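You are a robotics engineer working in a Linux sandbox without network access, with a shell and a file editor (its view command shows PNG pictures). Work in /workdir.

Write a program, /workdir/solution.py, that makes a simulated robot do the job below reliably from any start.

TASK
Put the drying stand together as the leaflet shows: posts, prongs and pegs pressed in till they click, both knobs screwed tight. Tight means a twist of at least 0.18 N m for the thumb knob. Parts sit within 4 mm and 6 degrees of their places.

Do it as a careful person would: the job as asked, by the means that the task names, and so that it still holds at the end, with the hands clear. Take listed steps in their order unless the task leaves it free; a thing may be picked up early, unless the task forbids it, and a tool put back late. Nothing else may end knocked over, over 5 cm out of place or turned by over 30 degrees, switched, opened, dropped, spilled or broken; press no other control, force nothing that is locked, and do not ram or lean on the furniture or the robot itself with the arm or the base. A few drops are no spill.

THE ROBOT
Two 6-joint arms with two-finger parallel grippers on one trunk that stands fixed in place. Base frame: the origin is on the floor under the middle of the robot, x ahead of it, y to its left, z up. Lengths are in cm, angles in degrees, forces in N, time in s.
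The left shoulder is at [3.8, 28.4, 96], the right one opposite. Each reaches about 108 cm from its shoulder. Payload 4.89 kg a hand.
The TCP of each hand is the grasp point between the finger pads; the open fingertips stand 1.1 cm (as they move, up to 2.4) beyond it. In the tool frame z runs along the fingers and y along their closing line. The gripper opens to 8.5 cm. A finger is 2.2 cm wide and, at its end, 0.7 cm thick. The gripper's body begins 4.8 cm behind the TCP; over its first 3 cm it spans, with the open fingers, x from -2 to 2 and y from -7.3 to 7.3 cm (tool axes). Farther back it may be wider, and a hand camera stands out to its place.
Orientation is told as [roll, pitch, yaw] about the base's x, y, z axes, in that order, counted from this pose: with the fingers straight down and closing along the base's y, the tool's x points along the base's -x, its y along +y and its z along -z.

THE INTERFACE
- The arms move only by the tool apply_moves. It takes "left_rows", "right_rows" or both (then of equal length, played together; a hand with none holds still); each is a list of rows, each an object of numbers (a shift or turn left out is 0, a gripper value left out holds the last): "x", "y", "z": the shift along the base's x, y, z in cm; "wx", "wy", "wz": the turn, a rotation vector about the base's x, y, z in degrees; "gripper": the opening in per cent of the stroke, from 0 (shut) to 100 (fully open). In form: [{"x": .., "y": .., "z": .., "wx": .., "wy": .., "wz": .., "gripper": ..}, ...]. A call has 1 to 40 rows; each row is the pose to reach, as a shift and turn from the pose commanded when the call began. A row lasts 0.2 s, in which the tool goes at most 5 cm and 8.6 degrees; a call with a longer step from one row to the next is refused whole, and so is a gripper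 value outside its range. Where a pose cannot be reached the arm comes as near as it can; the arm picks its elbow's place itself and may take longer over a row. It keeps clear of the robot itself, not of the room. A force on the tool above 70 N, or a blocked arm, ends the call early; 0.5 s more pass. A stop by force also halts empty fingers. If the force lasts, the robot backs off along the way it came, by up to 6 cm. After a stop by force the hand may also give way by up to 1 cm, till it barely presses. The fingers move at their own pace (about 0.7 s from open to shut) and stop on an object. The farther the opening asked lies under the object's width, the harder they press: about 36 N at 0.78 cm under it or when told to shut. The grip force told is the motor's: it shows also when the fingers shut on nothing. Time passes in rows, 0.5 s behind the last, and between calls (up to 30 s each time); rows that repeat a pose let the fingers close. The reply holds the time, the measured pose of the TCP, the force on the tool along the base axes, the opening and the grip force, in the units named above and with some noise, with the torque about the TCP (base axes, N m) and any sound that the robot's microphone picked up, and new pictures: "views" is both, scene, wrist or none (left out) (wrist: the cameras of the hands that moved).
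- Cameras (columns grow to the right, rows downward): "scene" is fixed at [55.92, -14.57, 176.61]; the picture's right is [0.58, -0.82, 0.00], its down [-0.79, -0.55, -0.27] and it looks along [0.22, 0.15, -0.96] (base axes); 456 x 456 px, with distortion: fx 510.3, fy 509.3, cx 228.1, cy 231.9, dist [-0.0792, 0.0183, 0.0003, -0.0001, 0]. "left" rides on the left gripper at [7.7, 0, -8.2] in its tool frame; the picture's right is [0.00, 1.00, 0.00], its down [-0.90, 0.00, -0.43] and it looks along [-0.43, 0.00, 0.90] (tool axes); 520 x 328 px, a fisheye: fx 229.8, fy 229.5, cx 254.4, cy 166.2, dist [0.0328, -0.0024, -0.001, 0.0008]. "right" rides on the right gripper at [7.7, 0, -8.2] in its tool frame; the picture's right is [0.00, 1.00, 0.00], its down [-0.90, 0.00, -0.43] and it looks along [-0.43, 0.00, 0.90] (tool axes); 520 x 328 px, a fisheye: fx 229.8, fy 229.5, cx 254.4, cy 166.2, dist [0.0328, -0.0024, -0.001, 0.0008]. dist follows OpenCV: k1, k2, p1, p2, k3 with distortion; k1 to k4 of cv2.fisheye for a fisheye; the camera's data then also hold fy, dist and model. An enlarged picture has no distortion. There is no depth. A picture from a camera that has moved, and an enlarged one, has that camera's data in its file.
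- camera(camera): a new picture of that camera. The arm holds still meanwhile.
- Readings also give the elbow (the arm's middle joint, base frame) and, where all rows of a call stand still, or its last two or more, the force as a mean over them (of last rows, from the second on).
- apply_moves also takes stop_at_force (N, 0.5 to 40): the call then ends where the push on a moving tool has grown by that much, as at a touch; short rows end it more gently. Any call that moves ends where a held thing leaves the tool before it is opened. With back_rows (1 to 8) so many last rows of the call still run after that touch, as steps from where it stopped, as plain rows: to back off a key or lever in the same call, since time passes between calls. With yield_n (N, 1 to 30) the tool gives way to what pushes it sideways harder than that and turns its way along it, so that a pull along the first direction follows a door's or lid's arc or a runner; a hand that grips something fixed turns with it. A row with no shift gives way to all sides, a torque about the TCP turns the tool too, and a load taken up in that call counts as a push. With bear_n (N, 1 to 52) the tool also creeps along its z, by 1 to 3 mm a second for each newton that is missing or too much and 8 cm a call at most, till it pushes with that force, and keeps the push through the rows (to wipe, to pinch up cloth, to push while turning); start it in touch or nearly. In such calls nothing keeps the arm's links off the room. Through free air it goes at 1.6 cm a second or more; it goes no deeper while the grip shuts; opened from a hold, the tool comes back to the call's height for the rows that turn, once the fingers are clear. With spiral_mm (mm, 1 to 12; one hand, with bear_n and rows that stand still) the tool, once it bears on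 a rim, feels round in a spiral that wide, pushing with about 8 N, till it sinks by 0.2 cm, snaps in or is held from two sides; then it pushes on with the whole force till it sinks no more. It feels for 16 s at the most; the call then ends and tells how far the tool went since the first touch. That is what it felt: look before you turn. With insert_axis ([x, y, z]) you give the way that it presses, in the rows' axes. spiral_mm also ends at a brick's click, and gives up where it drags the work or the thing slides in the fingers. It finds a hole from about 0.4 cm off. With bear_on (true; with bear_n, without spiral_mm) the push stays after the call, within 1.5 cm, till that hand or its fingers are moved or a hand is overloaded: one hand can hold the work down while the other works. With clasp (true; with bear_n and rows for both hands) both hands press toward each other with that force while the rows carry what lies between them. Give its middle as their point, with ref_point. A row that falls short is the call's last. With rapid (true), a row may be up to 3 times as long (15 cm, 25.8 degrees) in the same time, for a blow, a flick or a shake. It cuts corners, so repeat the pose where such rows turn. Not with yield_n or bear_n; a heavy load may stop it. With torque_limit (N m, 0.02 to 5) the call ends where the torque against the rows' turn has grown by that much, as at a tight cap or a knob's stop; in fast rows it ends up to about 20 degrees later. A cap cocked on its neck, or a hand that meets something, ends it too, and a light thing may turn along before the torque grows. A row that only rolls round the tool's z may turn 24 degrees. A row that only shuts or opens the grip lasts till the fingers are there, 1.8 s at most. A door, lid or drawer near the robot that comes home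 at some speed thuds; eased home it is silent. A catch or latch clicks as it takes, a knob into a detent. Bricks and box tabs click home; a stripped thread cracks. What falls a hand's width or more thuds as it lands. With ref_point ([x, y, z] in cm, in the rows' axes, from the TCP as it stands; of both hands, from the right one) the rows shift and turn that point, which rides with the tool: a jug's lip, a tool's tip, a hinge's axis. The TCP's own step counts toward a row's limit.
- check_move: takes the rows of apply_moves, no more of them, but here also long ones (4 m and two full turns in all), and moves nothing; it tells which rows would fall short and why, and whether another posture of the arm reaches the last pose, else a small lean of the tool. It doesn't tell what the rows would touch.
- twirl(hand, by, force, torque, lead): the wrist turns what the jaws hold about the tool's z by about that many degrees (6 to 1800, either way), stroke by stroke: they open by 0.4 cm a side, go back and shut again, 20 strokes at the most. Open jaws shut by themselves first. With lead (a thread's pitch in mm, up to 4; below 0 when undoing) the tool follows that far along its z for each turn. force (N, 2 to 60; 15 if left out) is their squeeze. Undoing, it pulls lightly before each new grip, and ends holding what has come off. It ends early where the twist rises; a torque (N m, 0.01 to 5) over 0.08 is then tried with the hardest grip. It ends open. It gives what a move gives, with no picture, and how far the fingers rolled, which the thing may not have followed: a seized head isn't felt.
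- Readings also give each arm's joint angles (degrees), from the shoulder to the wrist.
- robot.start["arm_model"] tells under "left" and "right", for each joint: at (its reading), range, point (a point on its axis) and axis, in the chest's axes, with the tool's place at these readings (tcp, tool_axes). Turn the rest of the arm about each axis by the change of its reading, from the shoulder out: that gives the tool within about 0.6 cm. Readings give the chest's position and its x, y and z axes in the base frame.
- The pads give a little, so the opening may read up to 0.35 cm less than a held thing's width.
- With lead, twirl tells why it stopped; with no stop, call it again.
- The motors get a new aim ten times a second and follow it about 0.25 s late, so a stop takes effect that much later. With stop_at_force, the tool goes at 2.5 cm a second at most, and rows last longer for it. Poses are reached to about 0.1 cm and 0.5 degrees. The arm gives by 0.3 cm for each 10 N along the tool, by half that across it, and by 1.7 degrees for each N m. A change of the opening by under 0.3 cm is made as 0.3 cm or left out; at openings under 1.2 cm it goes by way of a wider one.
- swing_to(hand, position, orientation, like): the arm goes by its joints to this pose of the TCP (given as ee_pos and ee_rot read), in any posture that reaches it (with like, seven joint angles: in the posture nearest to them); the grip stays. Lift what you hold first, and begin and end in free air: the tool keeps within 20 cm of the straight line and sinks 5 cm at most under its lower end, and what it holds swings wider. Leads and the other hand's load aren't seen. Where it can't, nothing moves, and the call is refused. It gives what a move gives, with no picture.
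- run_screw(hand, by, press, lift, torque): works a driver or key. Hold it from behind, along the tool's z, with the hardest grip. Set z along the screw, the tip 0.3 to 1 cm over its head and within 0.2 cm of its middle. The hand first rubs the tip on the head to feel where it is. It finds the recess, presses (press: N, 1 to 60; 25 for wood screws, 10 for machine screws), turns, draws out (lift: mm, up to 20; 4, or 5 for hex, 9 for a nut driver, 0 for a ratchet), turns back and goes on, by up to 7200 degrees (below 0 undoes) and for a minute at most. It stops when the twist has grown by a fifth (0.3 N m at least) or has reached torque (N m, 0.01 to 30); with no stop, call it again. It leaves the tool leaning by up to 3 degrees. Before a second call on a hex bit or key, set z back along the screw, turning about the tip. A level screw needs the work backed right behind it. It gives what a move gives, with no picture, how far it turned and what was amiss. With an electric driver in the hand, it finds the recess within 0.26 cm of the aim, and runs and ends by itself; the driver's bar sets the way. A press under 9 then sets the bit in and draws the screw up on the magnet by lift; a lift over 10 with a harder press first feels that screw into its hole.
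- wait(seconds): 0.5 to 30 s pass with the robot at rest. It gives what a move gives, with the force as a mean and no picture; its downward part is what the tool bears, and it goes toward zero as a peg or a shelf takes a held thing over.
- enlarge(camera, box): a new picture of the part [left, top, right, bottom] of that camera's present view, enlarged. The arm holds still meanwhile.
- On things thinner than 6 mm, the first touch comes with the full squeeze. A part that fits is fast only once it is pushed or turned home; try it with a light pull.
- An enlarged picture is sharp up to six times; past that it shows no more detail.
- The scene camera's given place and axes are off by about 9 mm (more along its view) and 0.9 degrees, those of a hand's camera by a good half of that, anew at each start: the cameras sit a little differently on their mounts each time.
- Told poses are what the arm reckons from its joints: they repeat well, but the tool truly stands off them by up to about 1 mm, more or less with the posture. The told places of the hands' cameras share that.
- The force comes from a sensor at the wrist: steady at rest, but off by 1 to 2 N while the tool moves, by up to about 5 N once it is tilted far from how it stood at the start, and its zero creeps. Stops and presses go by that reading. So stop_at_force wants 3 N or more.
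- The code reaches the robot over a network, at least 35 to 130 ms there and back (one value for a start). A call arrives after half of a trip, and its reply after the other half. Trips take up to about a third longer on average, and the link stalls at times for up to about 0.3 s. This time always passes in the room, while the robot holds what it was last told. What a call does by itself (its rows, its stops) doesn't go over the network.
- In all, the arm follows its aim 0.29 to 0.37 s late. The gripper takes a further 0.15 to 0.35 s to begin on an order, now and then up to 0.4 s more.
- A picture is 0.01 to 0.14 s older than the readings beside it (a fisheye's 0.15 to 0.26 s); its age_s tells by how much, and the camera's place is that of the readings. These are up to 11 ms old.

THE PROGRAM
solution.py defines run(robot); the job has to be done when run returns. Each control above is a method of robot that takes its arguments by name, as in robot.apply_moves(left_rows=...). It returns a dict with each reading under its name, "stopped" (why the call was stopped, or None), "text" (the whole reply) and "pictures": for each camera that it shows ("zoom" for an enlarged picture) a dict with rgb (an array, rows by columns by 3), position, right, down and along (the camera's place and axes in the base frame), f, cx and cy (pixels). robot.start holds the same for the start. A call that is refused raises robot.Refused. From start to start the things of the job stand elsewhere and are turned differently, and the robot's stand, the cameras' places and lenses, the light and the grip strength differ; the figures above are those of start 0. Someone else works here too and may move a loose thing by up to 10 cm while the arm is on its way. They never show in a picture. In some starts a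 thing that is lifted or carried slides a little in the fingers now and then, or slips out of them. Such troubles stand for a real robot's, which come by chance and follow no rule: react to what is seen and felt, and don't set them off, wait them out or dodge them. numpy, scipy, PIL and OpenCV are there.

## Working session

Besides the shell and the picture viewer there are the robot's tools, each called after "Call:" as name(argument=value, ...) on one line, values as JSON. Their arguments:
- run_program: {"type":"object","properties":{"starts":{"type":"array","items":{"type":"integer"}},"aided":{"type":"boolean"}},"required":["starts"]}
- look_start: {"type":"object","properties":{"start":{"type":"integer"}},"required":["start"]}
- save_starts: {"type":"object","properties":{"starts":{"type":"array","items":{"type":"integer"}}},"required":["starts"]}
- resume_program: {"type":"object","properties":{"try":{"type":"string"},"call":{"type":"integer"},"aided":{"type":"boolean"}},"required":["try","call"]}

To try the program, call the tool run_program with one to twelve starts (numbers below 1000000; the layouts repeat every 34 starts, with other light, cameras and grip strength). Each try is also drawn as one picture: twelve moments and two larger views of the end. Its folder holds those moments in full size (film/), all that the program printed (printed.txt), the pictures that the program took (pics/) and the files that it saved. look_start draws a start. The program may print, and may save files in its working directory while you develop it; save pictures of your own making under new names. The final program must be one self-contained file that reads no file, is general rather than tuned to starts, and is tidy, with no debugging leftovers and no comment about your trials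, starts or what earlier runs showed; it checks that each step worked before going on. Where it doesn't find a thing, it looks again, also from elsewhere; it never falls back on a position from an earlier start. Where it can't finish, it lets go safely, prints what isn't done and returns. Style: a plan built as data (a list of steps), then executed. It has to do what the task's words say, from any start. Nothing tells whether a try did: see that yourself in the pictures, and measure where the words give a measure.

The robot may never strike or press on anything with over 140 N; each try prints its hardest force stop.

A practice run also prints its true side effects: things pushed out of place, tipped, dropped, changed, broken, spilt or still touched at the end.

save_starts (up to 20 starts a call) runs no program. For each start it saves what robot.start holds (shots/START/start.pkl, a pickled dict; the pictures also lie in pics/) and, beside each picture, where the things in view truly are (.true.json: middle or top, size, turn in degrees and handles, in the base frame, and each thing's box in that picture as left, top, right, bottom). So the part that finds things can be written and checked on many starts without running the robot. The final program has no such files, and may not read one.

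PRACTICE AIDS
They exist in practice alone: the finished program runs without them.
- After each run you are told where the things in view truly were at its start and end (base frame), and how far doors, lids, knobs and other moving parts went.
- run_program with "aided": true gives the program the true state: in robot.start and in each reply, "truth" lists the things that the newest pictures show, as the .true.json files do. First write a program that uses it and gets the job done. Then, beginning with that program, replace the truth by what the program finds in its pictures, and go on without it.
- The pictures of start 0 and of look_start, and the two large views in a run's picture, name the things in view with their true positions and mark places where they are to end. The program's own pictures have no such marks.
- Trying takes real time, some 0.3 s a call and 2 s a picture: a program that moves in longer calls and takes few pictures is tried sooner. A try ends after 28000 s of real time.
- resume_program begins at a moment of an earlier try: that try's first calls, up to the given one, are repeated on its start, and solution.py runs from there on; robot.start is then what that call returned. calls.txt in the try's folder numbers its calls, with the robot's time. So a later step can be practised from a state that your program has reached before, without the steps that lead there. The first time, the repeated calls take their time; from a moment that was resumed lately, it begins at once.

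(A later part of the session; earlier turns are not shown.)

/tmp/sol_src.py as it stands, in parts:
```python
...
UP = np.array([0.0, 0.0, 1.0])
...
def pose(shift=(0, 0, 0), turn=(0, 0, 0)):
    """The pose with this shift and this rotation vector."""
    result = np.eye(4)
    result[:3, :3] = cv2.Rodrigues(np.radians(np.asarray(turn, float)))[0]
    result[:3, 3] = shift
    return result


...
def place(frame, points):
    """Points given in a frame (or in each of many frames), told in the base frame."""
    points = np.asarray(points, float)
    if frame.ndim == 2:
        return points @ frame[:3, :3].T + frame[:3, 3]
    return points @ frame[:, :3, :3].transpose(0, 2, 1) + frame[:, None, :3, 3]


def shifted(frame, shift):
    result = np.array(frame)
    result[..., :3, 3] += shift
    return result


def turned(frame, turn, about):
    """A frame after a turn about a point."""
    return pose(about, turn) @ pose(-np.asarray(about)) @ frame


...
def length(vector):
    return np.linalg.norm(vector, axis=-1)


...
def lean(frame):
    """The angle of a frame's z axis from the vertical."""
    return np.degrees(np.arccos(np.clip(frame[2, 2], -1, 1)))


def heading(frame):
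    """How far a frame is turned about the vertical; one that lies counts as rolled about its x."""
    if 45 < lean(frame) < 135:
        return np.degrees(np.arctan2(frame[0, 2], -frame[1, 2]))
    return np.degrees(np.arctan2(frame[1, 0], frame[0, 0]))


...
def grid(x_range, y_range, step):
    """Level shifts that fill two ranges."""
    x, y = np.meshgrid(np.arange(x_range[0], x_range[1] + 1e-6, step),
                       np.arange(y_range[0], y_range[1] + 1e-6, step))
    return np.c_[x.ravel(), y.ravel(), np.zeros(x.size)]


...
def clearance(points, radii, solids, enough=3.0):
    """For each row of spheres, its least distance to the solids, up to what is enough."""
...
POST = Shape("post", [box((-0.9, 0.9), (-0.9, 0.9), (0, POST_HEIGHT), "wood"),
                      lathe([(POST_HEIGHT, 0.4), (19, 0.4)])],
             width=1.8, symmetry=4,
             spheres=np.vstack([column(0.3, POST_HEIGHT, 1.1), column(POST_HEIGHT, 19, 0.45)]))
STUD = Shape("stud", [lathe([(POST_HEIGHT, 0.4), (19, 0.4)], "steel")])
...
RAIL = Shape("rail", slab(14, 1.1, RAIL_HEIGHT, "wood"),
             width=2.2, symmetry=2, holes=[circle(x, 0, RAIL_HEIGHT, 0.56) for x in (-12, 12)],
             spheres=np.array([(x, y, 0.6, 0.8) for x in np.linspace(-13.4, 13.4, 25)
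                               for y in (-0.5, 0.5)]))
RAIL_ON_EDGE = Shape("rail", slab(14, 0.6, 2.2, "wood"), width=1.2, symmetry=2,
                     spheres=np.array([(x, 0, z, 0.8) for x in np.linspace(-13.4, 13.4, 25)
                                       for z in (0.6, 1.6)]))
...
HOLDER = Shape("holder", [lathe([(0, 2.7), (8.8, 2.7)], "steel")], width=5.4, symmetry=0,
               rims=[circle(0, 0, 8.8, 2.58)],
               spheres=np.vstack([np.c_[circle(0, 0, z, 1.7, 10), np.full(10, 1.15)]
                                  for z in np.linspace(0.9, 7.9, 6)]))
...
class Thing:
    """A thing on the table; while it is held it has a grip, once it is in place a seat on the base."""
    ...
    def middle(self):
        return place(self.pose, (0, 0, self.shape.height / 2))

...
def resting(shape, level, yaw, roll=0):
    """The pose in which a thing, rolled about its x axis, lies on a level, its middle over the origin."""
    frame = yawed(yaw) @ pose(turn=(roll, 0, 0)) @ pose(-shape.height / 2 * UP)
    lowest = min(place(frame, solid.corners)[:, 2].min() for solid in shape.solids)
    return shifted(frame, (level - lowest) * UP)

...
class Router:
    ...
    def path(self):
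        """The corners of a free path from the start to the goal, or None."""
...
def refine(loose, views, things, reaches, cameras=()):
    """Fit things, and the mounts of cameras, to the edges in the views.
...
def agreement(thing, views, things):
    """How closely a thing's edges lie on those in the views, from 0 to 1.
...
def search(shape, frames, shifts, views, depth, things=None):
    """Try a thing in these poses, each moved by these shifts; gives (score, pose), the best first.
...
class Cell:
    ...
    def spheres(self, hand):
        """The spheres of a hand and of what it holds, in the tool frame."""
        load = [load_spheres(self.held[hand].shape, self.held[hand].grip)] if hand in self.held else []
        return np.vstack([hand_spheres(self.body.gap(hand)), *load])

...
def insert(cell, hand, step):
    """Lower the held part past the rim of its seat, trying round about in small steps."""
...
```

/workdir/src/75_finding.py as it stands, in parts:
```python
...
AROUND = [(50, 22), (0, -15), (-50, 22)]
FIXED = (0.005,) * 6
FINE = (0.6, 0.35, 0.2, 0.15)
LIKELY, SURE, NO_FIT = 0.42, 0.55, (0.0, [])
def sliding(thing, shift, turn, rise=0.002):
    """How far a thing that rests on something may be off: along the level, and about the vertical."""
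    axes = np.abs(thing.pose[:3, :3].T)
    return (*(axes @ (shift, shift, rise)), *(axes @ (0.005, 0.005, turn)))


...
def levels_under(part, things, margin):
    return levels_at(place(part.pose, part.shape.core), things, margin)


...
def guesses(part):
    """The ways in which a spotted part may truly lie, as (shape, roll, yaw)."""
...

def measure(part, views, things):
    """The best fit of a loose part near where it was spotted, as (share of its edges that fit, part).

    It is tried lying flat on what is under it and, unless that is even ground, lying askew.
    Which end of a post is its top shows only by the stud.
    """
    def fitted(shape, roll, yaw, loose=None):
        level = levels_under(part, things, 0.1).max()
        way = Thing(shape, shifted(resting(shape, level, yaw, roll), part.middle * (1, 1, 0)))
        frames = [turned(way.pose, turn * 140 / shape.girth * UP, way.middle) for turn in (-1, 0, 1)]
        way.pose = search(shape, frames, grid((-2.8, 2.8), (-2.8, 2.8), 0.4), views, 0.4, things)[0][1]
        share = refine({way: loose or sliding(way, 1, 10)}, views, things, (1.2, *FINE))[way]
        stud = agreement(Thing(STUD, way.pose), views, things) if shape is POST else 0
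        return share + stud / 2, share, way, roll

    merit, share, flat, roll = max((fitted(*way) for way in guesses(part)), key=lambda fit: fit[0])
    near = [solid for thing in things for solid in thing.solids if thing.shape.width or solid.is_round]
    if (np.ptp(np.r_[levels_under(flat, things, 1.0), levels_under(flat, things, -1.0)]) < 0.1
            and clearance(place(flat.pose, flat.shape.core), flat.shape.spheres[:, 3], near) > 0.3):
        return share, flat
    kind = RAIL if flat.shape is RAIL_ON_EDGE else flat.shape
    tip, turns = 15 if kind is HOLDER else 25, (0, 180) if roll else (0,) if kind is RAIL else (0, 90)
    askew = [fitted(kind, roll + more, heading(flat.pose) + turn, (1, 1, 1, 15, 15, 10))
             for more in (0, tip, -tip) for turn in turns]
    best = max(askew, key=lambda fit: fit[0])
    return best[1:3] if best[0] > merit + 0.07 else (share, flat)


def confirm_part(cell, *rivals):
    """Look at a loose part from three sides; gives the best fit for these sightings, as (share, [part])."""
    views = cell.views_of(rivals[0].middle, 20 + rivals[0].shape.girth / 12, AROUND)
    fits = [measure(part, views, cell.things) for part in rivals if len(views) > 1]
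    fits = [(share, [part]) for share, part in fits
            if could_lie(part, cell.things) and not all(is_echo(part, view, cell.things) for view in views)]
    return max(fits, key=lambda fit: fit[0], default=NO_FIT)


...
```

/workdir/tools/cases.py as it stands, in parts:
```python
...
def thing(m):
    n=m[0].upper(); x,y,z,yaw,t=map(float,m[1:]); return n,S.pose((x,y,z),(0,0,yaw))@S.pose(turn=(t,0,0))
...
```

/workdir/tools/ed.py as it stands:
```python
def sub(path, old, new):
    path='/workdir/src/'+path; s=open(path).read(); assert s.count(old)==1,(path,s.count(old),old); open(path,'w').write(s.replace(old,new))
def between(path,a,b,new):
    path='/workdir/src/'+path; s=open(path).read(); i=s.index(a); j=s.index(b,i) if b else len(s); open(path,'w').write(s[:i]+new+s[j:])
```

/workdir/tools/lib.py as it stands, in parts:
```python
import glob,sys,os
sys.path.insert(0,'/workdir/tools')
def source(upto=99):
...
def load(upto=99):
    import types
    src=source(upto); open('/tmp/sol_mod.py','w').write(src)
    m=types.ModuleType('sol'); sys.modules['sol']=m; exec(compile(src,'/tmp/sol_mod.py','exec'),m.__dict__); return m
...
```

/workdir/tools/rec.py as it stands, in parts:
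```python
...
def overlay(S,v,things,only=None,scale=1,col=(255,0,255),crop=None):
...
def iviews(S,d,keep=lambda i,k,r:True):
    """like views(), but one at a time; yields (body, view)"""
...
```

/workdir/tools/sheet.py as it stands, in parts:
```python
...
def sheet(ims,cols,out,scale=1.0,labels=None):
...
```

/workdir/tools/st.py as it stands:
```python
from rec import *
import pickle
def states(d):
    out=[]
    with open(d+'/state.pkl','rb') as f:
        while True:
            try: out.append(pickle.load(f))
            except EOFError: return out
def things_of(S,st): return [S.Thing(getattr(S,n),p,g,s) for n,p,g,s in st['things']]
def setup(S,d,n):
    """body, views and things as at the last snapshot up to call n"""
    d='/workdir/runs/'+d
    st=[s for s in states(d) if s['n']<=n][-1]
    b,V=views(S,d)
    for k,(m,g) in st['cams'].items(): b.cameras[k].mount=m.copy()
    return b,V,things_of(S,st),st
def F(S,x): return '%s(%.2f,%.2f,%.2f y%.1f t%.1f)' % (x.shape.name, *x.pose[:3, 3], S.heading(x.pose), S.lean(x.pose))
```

```bash
cd /workdir/runs; for d in 024_* 025_*; do echo "$d: $(grep -h 'TROUBLE\|thud' $d/log.txt | sed 's/^[0-9]* //; s/TROUBLE //; s/ None//' | cut -c1-60 | head -5 | tr '\n' ';')"; done
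```

```text
024_start103: t270 stopped in row 5 (left hand): the held thing left the t;
024_start112: t526 stopped in row 12 (left hand): the arm was blocked (for;t725 stopped in row 11 (left hand): the arm was blocked (for;t910 stopped in row 12 (left hand): the arm was blocked (for;t1100 stopped in row 13 (left hand): the arm was blocked (fo;t1297 stopped in row 12 (left hand): the arm was blocked (fo;
024_start113: t92 stopped in row 12 (left hand): the arm was blocked (fore;t135 stopped in row 12 (left hand): the arm was blocked (for;t173 stopped in row 13 (left hand): the arm was blocked (for;t212 stopped in row 13 (left hand): the arm was blocked (for;t253 stopped in row 13 (left hand): the arm was blocked (for;
024_start115: t254 the hand has not got round the rail;t687 stopped in row 9 (left hand): the held thing left the t;
024_start116: 
024_start118: 
024_start120: t414 the rail is not where it was;
024_start121: t236 the board is nowhere to be seen;t471 the board is nowhere to be seen;t723 the board is nowhere to be seen;
024_start122: t614 the knob is not where it was;
024_start123: t248 the rail is not where it was;
024_start124: t218 stopped in row 11 (left hand): the arm was blocked (for;t428 stopped in row 12 (left hand): the arm was blocked (for;t647 stopped in row 11 (left hand): the arm was blocked (for;t863 stopped in row 12 (left hand): the arm was blocked (for;t1074 stopped in row 12 (left hand): the arm was blocked (fo;
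024_start125: t237 the board is nowhere to be seen;t464 the board is nowhere to be seen;t1744 no way to take the holder to its place;t1803 the holder is not where it was;t1856 no way to take the holder to its place;
025_start139: t266 the part has slipped out of the fingers;t297 no way to take the rail to its place;t326 no way to take the rail to its place;t355 no way to take the rail to its place;t384 no way to take the rail to its place;
025_start141: t1211 the holder has caught on one side;
025_start144: 
025_start145: 
025_start146: t316 the hand has not got round the rail;
025_start147: t915 stopped in row 22 (left hand): the held thing left the ;t1182 stopped in row 8 (left hand): the held thing left the ;t1270 the holder is not where it was;t1312 the holder is not where it was;
025_start148: 
025_start152: 
025_start153: t306 the post does not go in;
025_start155: 
025_start158: t257 stopped in row 11 (right hand): the held thing left the;
025_start159: t958 no way to take the knob to its place;t1122 no way to take the knob to its place;t1348 the knob is nowhere to be seen;t1760 the knob is nowhere to be seen;
```

```bash
cd /workdir; python - <<'E'
import sys; sys.path.insert(0,'/workdir/tools')
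from ed import *
between('75_finding.py','def measure(part, views, things):','def confirm_part(','''def measure(part, views, things):
    """The best fit of a loose part near where it was spotted, as (share of its edges that fit, part).

    It is tried lying flat on what is under it and, unless that is even ground, lying askew and
    farther along its length.  Which end of a post is its top shows only by the stud.
    """
    def rated(way, loose):
        share = refine({way: loose}, views, things, (1.2, *FINE))[way]
        stud = agreement(Thing(STUD, way.pose), views, things) if way.shape is POST else 0
        return share + stud / 2, share, way

    def fitted(shape, roll, yaw, loose=None):
        level = levels_under(part, things, 0.1).max()
        way = Thing(shape, shifted(resting(shape, level, yaw, roll), part.middle * (1, 1, 0)))
        frames = [turned(way.pose, turn * 140 / shape.girth * UP, way.middle) for turn in (-1, 0, 1)]
        way.pose = search(shape, frames, grid((-2.8, 2.8), (-2.8, 2.8), 0.4), views, 0.4, things)[0][1]
        return rated(way, loose or sliding(way, 1, 10))

    def best_of(fits):
        return max(fits, key=lambda fit: fit[0])

    merit, share, flat = best_of(fitted(*way) for way in guesses(part))
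    near = [solid for thing in things for solid in thing.solids if thing.shape.width or solid.is_round]
    if (np.ptp(np.r_[levels_under(flat, things, 1.0), levels_under(flat, things, -1.0)]) < 0.1
            and clearance(place(flat.pose, flat.shape.core), flat.shape.spheres[:, 3], near) > 0.3):
        return share, flat
    best = best_of(fitted(*way, ASKEW) for way in askew_guesses(flat))
    shape, frame = best[2].shape, best[2].pose
    shifts = np.linspace(-0.2, 0.2, 81)[:, None] * shape.girth * frame[:3, 2 * (shape.name != "rail")]
    best = best_of([best, rated(Thing(shape, search(shape, [frame], shifts, views, 0.4)[0][1]), ASKEW)])
    return best[1:] if best[0] > merit + 0.07 else (share, flat)


''')
sub('75_finding.py','''def measure(part, views, things):''','''def askew_guesses(part):
    """The ways in which a part may lean that has been fitted as lying flat."""
    shape, yaw, roll = part.shape, heading(part.pose), lean(part.pose)
    if shape.name == "rail":
        return [(RAIL, tip, yaw) for tip in (0, 25, -25)] + [(RAIL_ON_EDGE, 0, yaw)]
    most = 15 if shape is HOLDER else 25
    return [(shape, roll + tip, yaw + turn)
            for tip in (0, most, -most) for turn in (0, 180 if roll > 45 else 90)]


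def measure(part, views, things):''')
sub('75_finding.py','FIXED = (0.005,) * 6\n','FIXED, ASKEW = (0.005,) * 6, (1, 1, 1, 15, 15, 10)\n')
E
cd tools; cat lib.py | head -30; time python t70.py src '02[3-6]_*' rail all
```

```text
import glob,sys,os
sys.path.insert(0,'/workdir/tools')
def source(upto=99):
    return ''.join(open(f).read() for f in sorted(glob.glob('/workdir/src/[0-9]*.py')) if int(os.path.basename(f)[:2])<=upto)
def load(upto=99):
    import types
    src=source(upto); open('/tmp/sol_mod.py','w').write(src)
    m=types.ModuleType('sol'); sys.modules['sol']=m; exec(compile(src,'/tmp/sol_mod.py','exec'),m.__dict__); return m
def load_dir(d):
    import types
    src=''.join(open(f).read() for f in sorted(glob.glob('/workdir/'+d+'/[0-9]*.py'))); p='/tmp/sol_%s.py'%d; open(p,'w').write(src)
    m=types.ModuleType('sol'); sys.modules['sol']=m; exec(compile(src,p,'exec'),m.__dict__); return m
rail 225 good 101 low 0.47@120 0.47@120 0.53@170 0.54@148 0.56@152 0.57@t75 cpu 0.7
   bad t75:792(T0 t1 q0.00 e0.7) t87:33(T0 t0 q0.37 e1.5) t87:618(T0 t0 q0.36 e1.5) t87:624(T0 t0 q0.37 e1.4) t87:630(T0 t0 q0.33 e1.6) t87:636(T0 t0 q0.34 e1.4) t87:642(T0 t0 q0.35 e2.1) t87:648(T0 t0 q0.25 e5.4) t87:656(T0 t0 q0.35 e1.9) t87:666(T0 t0 q0.16 e11.2) t87:674(T0 t0 q0.34 e1.9) t87:680(T0 t0 q0.34 e2.1) t87:702(T0 t0 q0.20 e9.5) t87:720(T0 t20 q0.26 e15.0) t87:760(T0 t0 q0.27 e2.0) t87:766(T0 t0 q0.33 e1.6) t87:772(T0 t0 q0.37 e1.6) t87:778(T0 t0 q0.34 e1.6) t87:784(T0 t0 q0.36 e1.5) t87:790(T0 t0 q0.31 e4.6) t87:798(T0 t0 q0.34 e1.9) t87:804(T0 t0 q0.31 e5.9) t87:814(T0 t0 q0.14 e12.4) t87:828(T0 t0 q0.35 e2.0) t87:838(T0 t1 q0.17 e10.1) t87:844(T0 t0 q0.13 e3.9) t87:884(T0 t0 q0.34 e1.5) t87:890(T0 t0 q0.37 e1.5) t87:896(T0 t0 q0.32 e2.1) t87:902(T0 t0 q0.34 e1.5) t87:908(T0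 t0 q0.31 e2.0) t87:914(T0 t0 q0.25 e7.7) t87:922(T0 t0 q0.35 e1.5) t87:930(T0 t0 q0.38 e1.6) t87:1485(T0 t0 q0.35 e1.4) t87:1491(T0 t0 q0.35 e1.4) t87:1497(T0 t0 q0.37 e1.5) t87:1503(T0 t0 q0.34 e1.4) t87:1509(T0 t0 q0.21 e3.2) t87:1515(T0 t0 q0.28 e6.7) t87:1523(T0 t0 q0.41 e1.5) t87:1529(T0 t0 q0.39 e1.5) t87:1535(T0 t0 q0.30 e3.9) t87:1545(T0 t0 q0.16 e11.4) t87:1551(T0 t43 q0.25 e4.0) t87:1559(T0 t0 q0.25 e3.1) t87:1575(T0 t14 q0.17 e9.6) t87:1593(T0 t0 q0.16 e4.3) t87:1621(T0 t0 q0.37 e1.5) t87:1627(T0 t0 q0.38 e1.5) t87:1633(T0 t0 q0.36 e2.3) t87:1639(T0 t0 q0.36 e1.5) t87:1645(T0 t0 q0.37 e2.0) t87:1651(T0 t0 q0.25 e6.7) t87:1659(T0 t0 q0.34 e1.9) t87:1665(T0 t0 q0.29 e4.7) t87:1675(T0 t0 q0.10 e11.1) t87:1681(T0 t0 q0.14 e5.0) t87:1693(T0 t30 q0.18 e16.6) t87:1699(T0 t27 q0.28 e15.1) t87:1705(T0 t0 q0.12 e10.4) t87:1740(T0 t0 q0.37 e1.5) t87:1746(T0 t0 q0.37 e1.4) t87:1752(T0 t0 q0.34 e2.3) t87:1758(T0 t0 q0.36 e1.5) t87:1764(T0 t0 q0.38 e1.5) t87:1770(T0 t0 q0.35 e2.4) t87:1778(T0 t0 q0.37 e1.5) t87:1818(T0 t0 q0.14 e7.7) t87:1824(T0 t0 q0.17 e7.0) t87:1830(T0 t0 q0.14 e7.6) t87:1836(T0 t0 q0.22 e6.2) t87:1880(T0 t0 q0.26 e2.0) t87:1886(T0 t0 q0.37 e1.5) t87:1892(T0 t0 q0.30 e2.3) t87:1898(T0 t0 q0.33 e1.4) t87:1904(T0 t0 q0.31 e3.0) t87:1912(T0 t0 q0.37 e1.5) t87:1918(T0 t0 q0.37 e1.5) t87:1924(T0 t0 q0.28 e4.7) t87:1930(T0 t0 q0.39 e1.4) t87:1940(T0 t0 q0.16 e11.3) t87:1948(T0 t0 q0.37 e2.0) t87:1970(T0 t0 q0.12 e9.3) t87:1976(T0 t0 q0.14 e4.0) t87:1988(T0 t0 q0.17 e4.2) t89:60(T0 t0 q0.33 e1.6) 112:32(T26 t0 q0.40 e2.9) 187:334(T0 t0 q0.10 e2.5) 187:550(T0 t0 q0.11 e2.4) 187:790(T0 t0 q0.16 e1.1)
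real	1m27.260s
user	2m51.187s
sys	0m1.184s
```

```bash
cd /workdir/runs; grep -m12 "measure rail\|found\|  scene" 023_start87/log.txt | cut -c1-190; echo; grep -m8 "measure rail\|found rail" 024_start112/log.txt | cut -c1-190;  grep -m4 "measure rail\|found rail" 025_start155/log.txt | cut -c1-190; python - <<'E'
import pickle
R=pickle.load(open('/tmp/t70_src.pkl','rb'))
print([r[:8] for r in R if r[0] in('112','146','180') ])
print([r[5] for r in R if r[0]=='170'])
print([r[:8] for r in R if r[0]=='175'])
E
```

```text
22 t51 found base(77.19,30.26,74.00 y-80.0 t0.0) T[77.2, 30.3, 76.1] z74.0 y-80 t0 q [0.27 0.25 0.33 0.77 0.77]
27 t71 found board(68.72,16.56,74.00 y89.9 t0.0) T[82.5, -6.5, 75.3] z74.0 y-90 t0 q [0.00 0.00 0.00 0.88 0.64]
33 t90  measure rail(76.18,-6.90,75.18 y89.9 t0.1) -> [0.66 rail(76.12,-6.60,75.82 y89.9 t0.7)]
33 t90 found rail(76.12,-6.60,75.82 y89.9 t0.7) T[76.2, -6.5, 76.4] z75.8 y-90 t0 q [0.26 0.54 0.66 0.66 0.66]
75 t201 found holder(104.07,34.22,76.70 y4.2 t90.0) T[81.3, 3.5, 79.2] z74.8 y180 t0 q [0.58 0.63 0.54 0.62 0.50]
148 t359 found knob(75.60,-38.38,74.00 y0.0 t0.0) T[75.7, -38.3, 75.8] z74.8 y114 t0 q [0.11 0.35 0.30 0.28 0.40]
154 t371 found knob(75.64,-38.34,74.87 y2.1 t1.6) T[75.7, -38.3, 75.8] z74.8 y114 t0 q [0.28 0.40 0.78 0.72 0.74]
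168 t406 found post(69.63,-32.49,74.90 y-167.0 t90.0) T[76.8, -16.4, 84.3] z74.8 y-76 t0 q [0.69 0.55 0.66 0.41 0.28]
200 t478 found post(76.72,-16.48,74.00 y14.4 t0.0) T[76.8, -16.4, 84.3] z74.8 y-76 t0 q [0.35 0.66 0.73 0.19 0.10]
279 t661 found prong(73.05,12.68,75.09 y99.9 t90.1) T[78.0, -21.3, 82.6] z75.1 y-169 t0 q [0.34 0.34 0.64 0.12 0.04]
303 t716 found prong(79.07,-26.25,74.00 y-0.9 t0.0) T[79.2, -26.1, 82.6] z75.1 y-175 t0 q [0.28 0.15 0.36 0.39 0.73]
321 t757 found peg(81.23,-36.08,74.00 y-3.6 t0.0) T[81.4, -36.0, 79.8] z75.1 y169 t0 q [0.39 0.68 0.41 0.00 0.49]

32 t100  measure rail(74.88,-26.50,74.94 y102.2 t0.0) -> [0.50 rail(75.91,-23.91,74.48 y102.6 t25.7)]
32 t100 found rail(75.91,-23.91,74.48 y102.6 t25.7) T[75.1, -21.6, 75.0] z74.0 y102 t26 q [0.29 0.41 0.50 0.50 0.49]
32 t90  measure rail(76.03,-6.76,75.20 y89.8 t0.0) -> [0.63 rail(76.05,-6.66,75.80 y89.7 t0.0)]
32 t90 found rail(76.05,-6.66,75.80 y89.7 t0.0) T[76.2, -6.5, 76.4] z75.8 y-90 t0 q 0.63 1
[('112', 32, 'rail', True, 26, 0.4, 2.9, 0), ('146', 32, 'rail', True, 26, 0.67, 0.2, 25), ('146', 138, 'rail', True, 0, 0.74, 0.1, 0), ('146', 161, 'rail', True, 0, 0.66, 0.1, 0), ('180', 32, 'rail', True, 26, 0.65, 0.2, 25), ('180', 139, 'rail', True, 0, 0.64, 0.2, 0)]
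[0.73, 0.76, 0.77, 0.76, 0.75, 0.75, 0.75, 0.73, 0.73, 0.74, 0.75, 0.71, 0.71, 0.71, 0.71, 0.72, 0.53]
[('175', 32, 'rail', True, 0, 0.69, 0.1, 0), ('175', 163, 'rail', True, 91, 0.88, 0.2, 6), ('175', 169, 'rail', True, 91, 0.88, 0.1, 6), ('175', 175, 'rail', True, 91, 0.88, 0.1, 6), ('175', 211, 'rail', True, 0, 0.67, 0.0, 0)]
```

```bash
cd /workdir/tools; cat > t71.py <<'E'
# t71.py START call : trace one measure
from st import *
import re
S=load(); d=sorted(glob.glob('/workdir/runs/*_start'+sys.argv[1]))[-1]; n=int(sys.argv[2]); ST=[s for s in states(d) if s['things']]
m=[re.match(r'(\d+) t\d+  measure (\w+)\(([-\d.]+),([-\d.]+),([-\d.]+) y([-\d.]+) t([-\d.]+)\)',l) for l in open(d+'/log.txt')]
m=[x for x in m if x and int(x[1])==n][int(sys.argv[3]) if len(sys.argv)>3 else 0]; name=m[2]; x,y,z,yaw,t=map(float,m.groups()[2:])
V=[]
for b,v in iviews(S,d,lambda i,k,r:n-6<i<=n):
    if v.index>n: break
    if v.index>n-6 and v.cam!='scene': V.append(v)
st=([s for s in ST if s['n']<=n] or ST[:1])[-1]
for k,(mm,g) in st['cams'].items(): b.cameras[k].mount=mm.copy()
shape=getattr(S,name.upper()); part=S.Thing(shape,S.pose((x,y,z),(0,0,yaw))@S.pose(turn=(t,0,0)))
tr=[o for w in V for o in w.truth or []]
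known=[k for k in things_of(S,st) if k.grip is None and (not k.shape.width or k.shape.name!=name and any(o['name'].endswith(k.shape.name) and S.length(k.middle-o['centre'])<.8 for o in tr) or k.seat is not None)]
r0=S.refine
def rf(loose,*a,**k):
    t=list(loose)[0]; f=F(S,t); r=r0(loose,*a,**k); print(f,'->',F(S,t),'%.2f'%r[t]); return r
S.refine=rf
share,fit=S.measure(part,V[-3:],known); print(share,F(S,fit),fit.middle.round(1),{(tuple(o['centre']),o.get('yaw'),o.get('tilt')) for o in tr if o['name'].endswith(name)})
sheet([overlay(S,v,known+[fit],[fit],1.5) for v in V[-3:]],2,'/workdir/pics/sheet.png',1,['']*3)
E
python t71.py 112 32
```

```text
rail(75.68,-23.70,74.00 y102.2 t0.0) -> rail(75.52,-24.19,74.00 y102.7 t0.0) 0.29
rail(75.68,-25.30,74.00 y102.2 t0.0) -> rail(75.85,-24.42,74.00 y102.5 t0.0) 0.40
0.397919189110572 rail(75.85,-24.42,74.00 y102.5 t0.0) [ 75.8 -24.4  75.1] {((75.1, -21.6, 75.0), 102.0, 26)}
```

```bash
cd /workdir/tools; grep "measure holder\|odd\|found holder\|TROUBLE" ../runs/026_start177/log.txt | sed -n '/^5[6-9][0-9]\|^6[0-9][0-9]\|^7[0-3][0-9]/p' | cut -c1-150 | head -32; python t71.py 177 626
```

```text
574 t1196 TROUBLE dropped
577 t1201   odd [holder[78.4, 2.9, 78.3] y-180 t61]
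590 t1227  measure holder(77.59,3.73,74.81 y-0.1 t0.1) -> [0.24 holder(78.59,5.78,74.00 y-10.8 t0.0)]
596 t1242  measure holder(99.04,20.40,74.76 y0.0 t0.0) -> [0.10 holder(98.57,18.70,74.00 y3.0 t0.0)]
602 t1267  measure holder(62.61,15.17,80.23 y94.6 t90.0) -> [0.29 holder(71.36,16.25,80.20 y-87.1 t90.0)]
608 t1280  measure holder(76.97,16.30,80.12 y94.0 t90.0) -> [0.14 holder(74.74,17.55,80.20 y93.7 t90.0)]
614 t1294  measure holder(77.56,3.77,74.76 y0.0 t0.1) -> [0.36 holder(78.78,5.50,72.33 y78.9 t4.6)]
620 t1337  measure holder(71.37,15.82,80.21 y-86.5 t90.0) -> [0.28 holder(71.36,16.28,80.20 y-86.7 t90.0)]
620 t1337  measure holder(65.41,11.58,77.48 y0.1 t0.0) -> [0.16 holder(64.39,9.41,77.50 y-3.7 t0.0)]
626 t1352  measure holder(78.09,-0.95,77.40 y172.2 t90.0) -> [0.41 holder(78.92,7.79,80.54 y-8.5 t106.5)]
629 t1359   odd [holder[78.4, 2.9, 78.3] y-180 t61]
635 t1372  measure holder(98.81,19.63,74.85 y0.1 t0.0) -> [0.23 holder(99.63,17.11,75.06 y77.4 t7.5)]
641 t1396  measure holder(86.92,-7.39,80.08 y-0.1 t90.0) -> [0.37 holder(87.27,-9.91,79.30 y0.1 t90.0)]
647 t1437  measure holder(78.06,-0.93,77.41 y172.0 t90.0) -> [0.40 holder(79.08,7.77,79.74 y-10.6 t98.4)]
660 t1522  measure holder(70.27,12.85,80.36 y-167.7 t90.0) -> [0.44 holder(66.09,10.59,79.28 y178.5 t72.6)]
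660 t1522 found holder(66.09,10.59,79.28 y178.5 t72.6) T[78.4, 2.9, 78.3] z73.6 y-180 t61 q 0.44 1
663 t1531 TROUBLE the holder is not where it was
666 t1537   odd [holder[78.4, 2.9, 78.3] y-180 t61]
678 t1561  measure holder(77.54,3.47,74.79 y-0.0 t0.1) -> [0.37 holder(80.71,6.22,72.61 y100.3 t17.5)]
684 t1576  measure holder(97.85,18.78,74.77 y-0.0 t0.0) -> [0.19 holder(98.57,19.38,78.36 y94.0 t13.8)]
690 t1602  measure holder(62.62,15.12,80.25 y94.9 t90.0) -> [0.31 holder(62.86,16.08,79.41 y94.5 t92.5)]
696 t1615  measure holder(83.46,16.76,80.15 y93.2 t90.0) -> [0.18 holder(80.75,18.16,80.20 y93.7 t90.0)]
696 t1615  measure holder(89.07,18.73,77.50 y-0.2 t0.0) -> [0.18 holder(90.52,16.03,77.50 y-4.0 t0.0)]
702 t1631  measure holder(77.67,3.76,74.69 y0.0 t0.1) -> [0.33 holder(80.31,5.72,73.04 y99.7 t15.5)]
708 t1674  measure holder(65.66,5.70,80.14 y-177.3 t90.0) -> [0.29 holder(64.86,6.80,80.20 y-177.5 t90.0)]
708 t1674  measure holder(65.37,11.48,77.50 y0.3 t0.0) -> [0.25 holder(66.21,16.27,78.60 y-3.2 t28.1)]
714 t1688  measure holder(78.09,-1.01,77.38 y172.2 t90.0) -> [0.45 holder(78.17,-0.28,77.26 y180.0 t57.3)]
714 t1688 found holder(78.17,-0.28,77.26 y180.0 t57.3) T[78.4, 2.9, 78.3] z73.6 y-180 t61 q 0.45 1
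holder(77.42,-0.10,80.20 y168.6 t90.0) -> holder(77.11,-0.22,80.20 y166.6 t90.0) 0.34
holder(79.15,8.52,80.20 y-11.4 t90.0) -> holder(79.15,8.36,80.20 y-13.5 t90.0) 0.36
holder(79.05,8.54,80.20 y-9.9 t90.0) -> holder(79.06,8.07,80.16 y-11.3 t96.5) 0.38
holder(77.53,-0.12,80.20 y170.1 t90.0) -> holder(77.11,-0.35,80.11 y166.5 t92.2) 0.37
holder(78.22,8.40,82.39 y-9.9 t105.0) -> holder(78.56,8.25,81.24 y-10.8 t101.0) 0.30
holder(77.44,-3.45,82.39 y162.9 t105.0) -> holder(77.11,-3.38,83.39 y157.6 t109.7) 0.33
holder(80.48,8.34,80.11 y-13.5 t75.0) -> holder(79.79,8.45,80.37 y-8.5 t75.1) 0.28
holder(76.50,-0.32,80.11 y166.5 t75.0) -> holder(76.88,-0.94,77.99 y165.9 t70.0) 0.39
holder(76.92,-0.76,78.05 y165.9 t70.0) -> holder(78.32,-0.98,76.17 y177.0 t61.5) 0.57
0.5728865168062571 holder(78.32,-0.98,76.17 y177.0 t61.5) [78.5  2.9 78.3] {((78.4, 2.9, 78.3), -180.0, 61)}
```

View /workdir/pics/sheet.png

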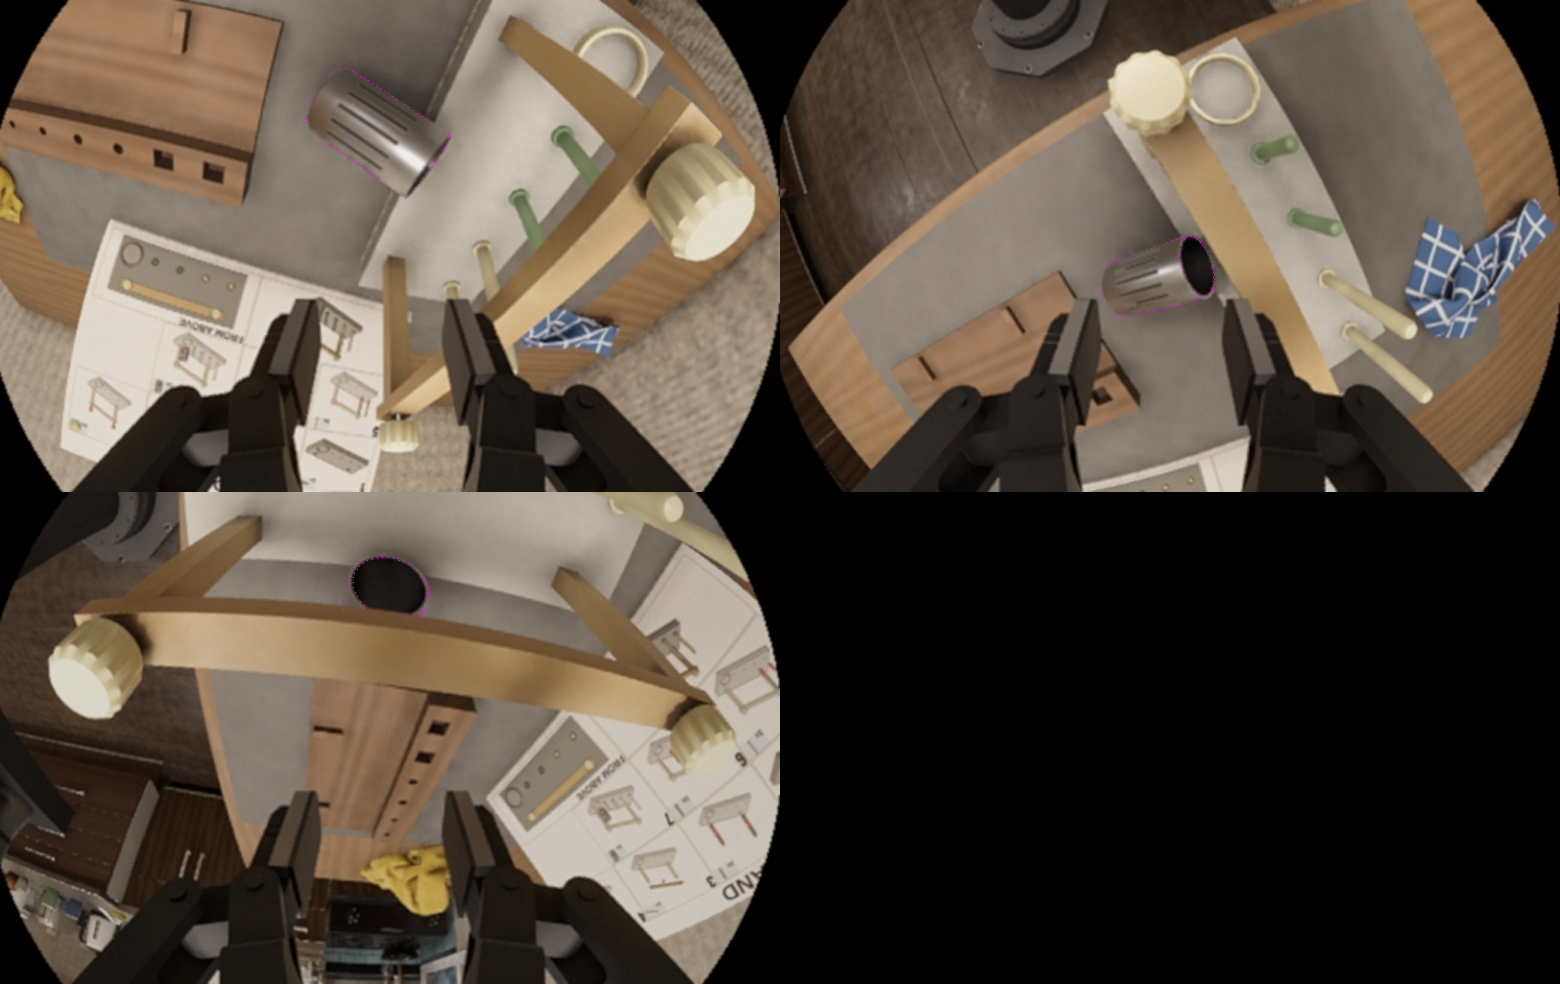

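```bash
cd /workdir/tools; sed -n '/^714 /,$p' ../runs/026_start177/log.txt | grep -v " plan \| more \|gone?\| measure\|review\| scene" | cut -c1-185 | head -30; echo; grep "relay\|shove\|FAILED\|found" ../runs/026_start193/log.txt | tail -8 | cut -c1-170;  echo; grep "relay\|shove\|FAILED\|found\|thud\|DROPPED\|odd" ../runs/026_start180/log.txt | awk '$1>200' | cut -c1-150 | uniq -f2 | head -40
```

```text
714 t1688 found holder(78.17,-0.28,77.26 y180.0 t57.3) T[78.4, 2.9, 78.3] z73.6 y-180 t61 q 0.45 1
721 t1706   reach right holder(78.27,0.06,76.76 y180.0 t57.3) T[78.5, 2.9, 78.3] z73.6 y-180 t61 q [0.44 0.47] sweep 0.00
722 t1707   grip 20.10 5.39
724 t1710   load a [0.29 0.50 0.48] dfoot [-1.63 -0.54 1.08] rot [0.07 0.26 -0.00] holder(78.40,-0.09,77.72 y-179.3 t56.7) T[78.5, 2.8, 81.3] z76.5 y-179 t60 gap 5.39
727 t1718   load a [0.53 0.52 0.61] dfoot [-0.03 0.15 0.06] rot [0.13 0.29 0.07] holder(66.58,15.77,79.83 y23.6 t0.5) T[65.6, 14.9, 84.3] z79.6 y137 t4 gap 5.39
728 t1720   lined q [0.73 0.63] base(79.54,13.74,74.04 y-176.1 t0.0) sweep 0.00 turn [0.27 0.39 0.31]
731 t1726   down 4.00 -> 0.78 lat [0.03 -0.06] F [0.85 0.18 1.68]
735 t1732   down 4.00 -> 0.78 lat [0.01 0.05] F [0.75 0.08 1.68]
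738 t1738   down 4.00 -> 0.79 lat [0.02 0.06] F [0.75 0.18 1.88]
741 t1743   down 4.00 -> 0.80 lat [0.04 -0.07] F [0.75 0.08 1.78]
744 t1749   down 4.00 -> 0.79 lat [-0.02 0.04] F [0.65 0.28 1.58]
747 t1754   down 4.00 -> 0.81 lat [-0.00 -0.04] F [0.85 0.38 1.78]
750 t1760   down 4.00 -> 0.78 lat [0.01 -0.02] F [0.45 0.38 1.68]
753 t1765   down 4.00 -> 0.80 lat [-0.02 0.02] F [0.85 0.38 1.68]
756 t1770   down 4.00 -> 0.76 lat [-0.01 0.02] F [0.55 0.08 1.68]
757 t1773 TROUBLE the holder does not go in
757 t1773 == holder
761 t1776   load a [0.58 0.58 0.60] dfoot [-0.11 0.01 0.05] rot [0.09 0.15 0.01] holder(66.46,15.83,79.93 y24.1 t0.6) T[65.4, 15.0, 84.4] z79.8 y137 t4 gap 5.39
764 t1781   lined q [0.78 0.62] base(79.51,13.76,74.05 y-176.0 t0.0) sweep 0.00 turn [0.23 -0.34 0.03]
767 t1786   down 4.00 -> 0.74 lat [0.09 0.02] F [-0.18 -0.32 1.96]
773 t1796   down 4.00 -> 0.80 lat [0.01 0.02] F [0.22 0.28 1.46]
776 t1801   down 4.00 -> 0.79 lat [0.05 0.00] F [0.32 -0.02 1.56]
779 t1807   down 4.00 -> 0.80 lat [0.01 0.01] F [0.12 -0.12 1.46]
782 t1812   down 4.00 -> 0.79 lat [-0.01 0.06] F [0.32 -0.02 1.46]
785 t1817   down 4.00 -> 0.81 lat [0.00 -0.03] F [0.42 0.08 1.46]
788 t1823   down 4.00 -> 0.79 lat [0.02 -0.02] F [0.22 0.38 1.56]
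791 t1828   down 4.00 -> 0.82 lat [-0.01 0.01] F [-0.18 0.28 1.46]
794 t1834   down 4.00 -> 0.78 lat [0.07 -0.10] F [0.02 -0.12 1.46]
795 t1836 TROUBLE the holder does not go in
795 t1836 == holder

1079 t2580  relay prong(82.52,13.58,78.48 y-172.3 t91.3) None 0.8s
1079 t2580  shove prong(82.52,13.58,78.48 y-172.3 t91.3) [left 22.00 [-12.39 -1.67 -0.00]]
1090 t2607 found board(82.68,-11.36,74.00 y-90.0 t0.0) T[82.5, -11.5, 75.3] z74.0 y-90 t0 q 0.95 3
1104 t2642 found prong(82.50,13.58,78.47 y-172.5 t91.3) T[81.4, 21.0, 78.2] z76.7 y-174 t91 q 0.82 1
1104 t2642  relay prong(82.50,13.58,78.47 y-172.5 t91.3) None 0.9s
1104 t2642  relay prong(82.50,13.58,78.47 y-172.5 t91.3) None 0.9s
1104 t2642  shove prong(82.50,13.58,78.47 y-172.5 t91.3) [left 22.00 [-12.39 -1.63 -0.00]]
1108 t2653 FAILED prong 2 no way to take the prong to its place

201 t446   odd [knob[86.8, -4.4, 75.5] y-109 t90]
214 t476 found knob(87.35,-26.32,74.81 y11.3 t0.0) T[87.4, -26.2, 75.8] z74.8 y-96 t0 q 0.70 1
214 t476  relay knob(87.81,-4.83,75.46 y-111.1 t90.0) None 0.9s
260 t564  shove knob(87.81,-4.83,75.46 y-111.1 t90.0) None
262 t571   odd [knob[86.8, -4.4, 75.5] y-109 t90]
274 t595 found knob(87.77,-4.86,75.46 y-112.0 t90.0) T[86.8, -4.4, 75.5] z73.7 y-109 t90 q 0.83 1
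274 t595  relay knob(87.77,-4.86,75.46 y-112.0 t90.0) None 0.9s
274 t595  shove knob(87.77,-4.86,75.46 y-112.0 t90.0) None
277 t606   odd [knob[86.8, -4.4, 75.5] y-109 t90]
289 t630 found knob(87.82,-4.77,75.46 y-106.5 t90.0) T[86.8, -4.4, 75.5] z73.7 y-109 t90 q 0.84 1
289 t630  relay knob(87.82,-4.77,75.46 y-106.5 t90.0) None 0.9s
289 t630  shove knob(87.82,-4.77,75.46 y-106.5 t90.0) None
292 t641   odd [knob[86.8, -4.4, 75.5] y-109 t90]
304 t665 found knob(87.83,-4.77,75.46 y-106.1 t90.0) T[86.8, -4.4, 75.5] z73.7 y-109 t90 q 0.85 1
304 t665  relay knob(87.83,-4.77,75.46 y-106.1 t90.0) None 0.8s
304 t665  shove knob(87.83,-4.77,75.46 y-106.1 t90.0) None
307 t675   odd [knob[86.8, -4.4, 75.5] y-109 t90]
319 t700 found knob(87.83,-4.74,75.46 y-105.3 t90.0) T[86.8, -4.4, 75.5] z73.7 y-109 t90 q 0.82 1
319 t700  relay knob(87.83,-4.74,75.46 y-105.3 t90.0) None 0.8s
319 t700  shove knob(87.83,-4.74,75.46 y-105.3 t90.0) None
322 t710   odd [knob[86.8, -4.4, 75.5] y-109 t90]
334 t734 found knob(87.81,-4.78,75.46 y-106.5 t90.0) T[86.8, -4.4, 75.5] z73.7 y-109 t90 q 0.83 1
334 t734  relay knob(87.81,-4.78,75.46 y-106.5 t90.0) None 0.7s
334 t734  shove knob(87.81,-4.78,75.46 y-106.5 t90.0) None
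334 t734 FAILED knob 2 no way to take the knob to its place
346 t765   odd [knob[86.8, -4.4, 75.5] y-109 t90]
352 t778 found knob(87.87,-4.77,75.46 y-106.5 t90.0) T[86.8, -4.4, 75.5] z73.7 y-109 t90 q 0.66 1
364 t803 DROPPED prong 1 11
368 t811   odd [knob[86.8, -4.4, 75.5] y-109 t90 prong[88.9, 6.6, 78.2] y10 t91]
373 t820 found board(87.45,-21.58,74.00 y-89.9 t0.0) T[87.5, -21.5, 75.3] z74.0 y-90 t0 q 0.94 4
386 t853 found prong(91.15,-0.61,78.43 y-162.4 t91.1) T[88.9, 6.6, 78.2] z76.9 y10 t91 q 0.84 1
426 t932 DROPPED prong 2 7
430 t940   odd [knob[86.8, -4.4, 75.5] y-109 t90 prong[79.4, -3.5, 75.2] y-105 t95]
435 t950 found board(87.47,-21.58,74.00 y-90.1 t0.0) T[87.5, -21.5, 75.3] z74.0 y-90 t0 q 0.78 3
449 t984 found prong(86.42,-6.44,75.88 y-112.5 t94.8) T[79.4, -3.5, 75.2] z73.3 y-105 t95 q 0.90 1
517 t1114 !! thud None
518 t1115 DROPPED peg 2 9
522 t1123   odd [knob[86.8, -4.4, 75.5] y-109 t90 peg[89.9, -11.2, 75.6] y179 t92]
527 t1133 found board(87.66,-21.61,74.00 y-90.1 t0.0) T[87.5, -21.5, 75.3] z74.0 y-90 t0 q 0.72 1
554 t1204   odd [knob[86.8, -4.4, 75.5] y-109 t90 peg[89.9, -11.2, 75.6] y179 t92]
```

```bash
cd /workdir/tools; grep -H " shove .*\[" ../runs/026_*/log.txt | sed 's/.*start//; s/.log.txt//' | cut -c1-130; cat calls.py; python calls.py 026_start193 1075 1086 | cut -c1-260
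```

```text
172:192 t407  shove knob(81.33,-13.62,76.27 y-178.0 t90.0) [right 39.00 [-11.89 3.87 0.00]]
175:189 t480  shove rail(75.63,0.31,75.80 y99.5 t0.0) [right 22.00 [-5.42 -0.91 0.00]]
178:218 t451  shove knob(80.46,1.24,76.27 y127.1 t90.0) [left 24.00 [-12.18 2.79 0.00]]
189:110 t254  shove post(93.57,8.84,74.90 y168.1 t90.0) [left 22.00 [-5.38 1.13 0.00]]
193:377 t818  shove prong(83.35,10.54,78.45 y-171.8 t90.7) [left 12.00 [1.22 -8.41 0.00]]
193:402 t879  shove prong(83.29,10.63,78.54 y-171.9 t91.0) [left 31.00 [-3.45 24.26 0.00]]
193:429 t952  shove prong(82.51,13.56,78.47 y-172.4 t91.3) [left 22.00 [-12.39 -1.65 -0.00]]
193:454 t1014  shove prong(82.50,13.57,78.48 y-172.5 t91.3) [left 22.00 [-12.39 -1.64 -0.00]]
193:479 t1076  shove prong(82.51,13.56,78.48 y-172.3 t91.3) [left 22.00 [-12.39 -1.67 -0.00]]
193:504 t1139  shove prong(82.51,13.56,78.48 y-172.4 t91.3) [left 22.00 [-12.39 -1.65 -0.00]]
193:529 t1201  shove prong(82.53,13.55,78.48 y-172.4 t91.3) [left 22.00 [-12.39 -1.66 -0.00]]
193:554 t1264  shove prong(82.52,13.56,78.48 y-172.4 t91.3) [left 22.00 [-12.39 -1.66 -0.00]]
193:579 t1325  shove prong(82.51,13.56,78.47 y-172.5 t91.3) [left 22.00 [-12.39 -1.64 -0.00]]
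193:604 t1387  shove prong(82.51,13.56,78.47 y-172.4 t91.3) [left 22.00 [-12.39 -1.66 -0.00]]
193:629 t1450  shove prong(82.50,13.56,78.48 y-172.4 t91.3) [left 22.00 [-12.39 -1.66 -0.00]]
193:654 t1513  shove prong(82.51,13.55,78.47 y-172.4 t91.3) [left 22.00 [-12.39 -1.65 -0.00]]
193:679 t1576  shove prong(82.51,13.58,78.47 y-172.4 t91.3) [left 22.00 [-12.39 -1.65 -0.00]]
193:704 t1638  shove prong(82.51,13.56,78.48 y-172.4 t91.3) [left 22.00 [-12.39 -1.65 -0.00]]
193:729 t1702  shove prong(82.50,13.56,78.48 y-172.4 t91.3) [left 22.00 [-12.39 -1.66 -0.00]]
193:754 t1765  shove prong(82.51,13.57,78.47 y-172.4 t91.3) [left 22.00 [-12.39 -1.64 -0.00]]
193:779 t1827  shove prong(82.51,13.57,78.48 y-172.4 t91.3) [left 22.00 [-12.39 -1.65 -0.00]]
193:804 t1890  shove prong(82.51,13.57,78.48 y-172.4 t91.3) [left 22.00 [-12.39 -1.64 -0.00]]
193:829 t1952  shove prong(82.49,13.57,78.49 y-172.4 t91.3) [left 22.00 [-12.39 -1.65 -0.00]]
193:854 t2015  shove prong(82.50,13.55,78.47 y-172.4 t91.3) [left 22.00 [-12.39 -1.65 -0.00]]
193:879 t2079  shove prong(82.51,13.55,78.48 y-172.4 t91.3) [left 22.00 [-12.39 -1.65 -0.00]]
193:904 t2142  shove prong(82.50,13.58,78.49 y-172.4 t91.3) [left 22.00 [-12.39 -1.66 -0.00]]
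193:929 t2206  shove prong(82.50,13.58,78.48 y-172.5 t91.3) [left 22.00 [-12.39 -1.64 -0.00]]
193:954 t2269  shove prong(82.53,13.55,78.47 y-172.4 t91.3) [left 22.00 [-12.39 -1.65 -0.00]]
193:979 t2332  shove prong(82.50,13.58,78.48 y-172.4 t91.3) [left 22.00 [-12.39 -1.65 -0.00]]
193:1004 t2394  shove prong(82.50,13.57,78.47 y-172.4 t91.3) [left 22.00 [-12.39 -1.66 -0.00]]
193:1029 t2457  shove prong(82.50,13.57,78.48 y-172.4 t91.3) [left 22.00 [-12.39 -1.64 -0.00]]
193:1054 t2518  shove prong(82.50,13.59,78.49 y-172.4 t91.3) [left 22.00 [-12.39 -1.65 -0.00]]
193:1079 t2580  shove prong(82.52,13.58,78.48 y-172.3 t91.3) [left 22.00 [-12.39 -1.67 -0.00]]
193:1104 t2642  shove prong(82.50,13.58,78.47 y-172.5 t91.3) [left 22.00 [-12.39 -1.63 -0.00]]
import sys,pickle,numpy as np
def recs(d):
    f=open(f'/workdir/runs/{d}/rec.pkl','rb'); out=[]
    while True:
        try: out.append(pickle.load(f))
        except EOFError: return out
if __name__=='__main__':
    R=recs(sys.argv[1]); a,b=int(sys.argv[2]),int(sys.argv[3])
    for i in range(a,b+1):
        n,k,r=R[i]
        h='left' if 'left_rows' in k else 'right' if 'right_rows' in k else k.get('hand')
        if not h: print(i,n,k); continue
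        rows=k.get(h+'_rows',[{}]); o={x:y for x,y in k.items() if 'rows' not in x}
        print(i,'t%.1f'%r['time'],h[0],len(rows),{x:round(y,2) for x,y in rows[-1].items() if abs(y)>0.005},o,'P',r[h+'_ee_pos'],'R',r[h+'_ee_rot'],'F',r[h+'_contact_force'],r.get(h+'_mean force',''),'T',r[h+'_ft_torque'],'g',r[h+'_finger_gap'],r.get('heard',''),(r['stopped'] or '')[:60])
1075 camera {'camera': 'left'}
1076 t2576.6 l 17 {'x': 2.83, 'y': 1.2, 'z': 4.56, 'wx': -6.4, 'wy': 37.63, 'wz': -48.21} {} P [82.31, 20.95, 97.5] R [0.0, 14.7, -16.0] F [-0.7, 0.0, -0.1]  T [-0.01, -0.1, -0.02] g 4.37  
1077 camera {'camera': 'left'}
1078 t2580.5 l 14 {'x': -3.76, 'y': 2.96, 'z': -2.56, 'wx': -24.71, 'wy': -29.09, 'wz': -48.21} {} P [78.56, 23.92, 94.9] R [0.5, -22.1, -66.2] F [-0.6, -0.5, 0.2]  T [0.01, -0.05, 0.02] g 4.37  
1079 camera {'camera': 'left'}
1080 t2584.7 l 2 {} {} P [78.56, 23.92, 94.9] R [0.4, -22.1, -66.1] F [-0.7, -0.2, 0.2] [-0.81, -0.32, 0.2] T [-0.01, -0.07, 0.03] g 0.0  
1081 t2588.6 l 15 {'x': 5.31, 'y': -2.71, 'z': -11.22, 'wz': 65.35} {} P [83.85, 21.2, 83.73] R [0.2, -22.1, -0.5] F [-1.4, -0.5, 0.8]  T [0.03, -0.18, 0.01] g 0.0  
1082 t2589.9 l 11 {'z': -3.2} {'stop_at_force': 4.0} P [83.86, 21.2, 83.73] R [0.2, -22.2, -0.5] F [-1.2, -0.6, 1.1]  T [0.05, -0.13, 0.02] g 0.0  stopped in row 3 (left hand): the force on the tool changed 
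1083 t2591.3 l 3 {} {'stop_at_force': 15} P [83.88, 21.21, 83.73] R [0.2, -22.2, -0.5] F [-1.2, -0.3, 0.4] [-1.32, -0.42, 0.44] T [0.0, -0.13, 0.0] g 0.0  
1084 t2594.8 l 13 {'z': 17.99} {} P [83.91, 21.21, 101.73] R [0.1, -22.1, -0.5] F [-0.8, -0.1, -0.1]  T [-0.04, -0.1, -0.03] g 0.0  
1085 t2598.6 l 15 {'x': -41.82, 'y': 18.68, 'z': 6.35, 'wy': 22.0} {} P [42.09, 39.93, 108.06] R [0.0, -0.2, -0.7] F [-0.8, -0.3, 0.2]  T [0.02, -0.12, -0.02] g 0.0  
1086 camera {'camera': 'scene'}
```

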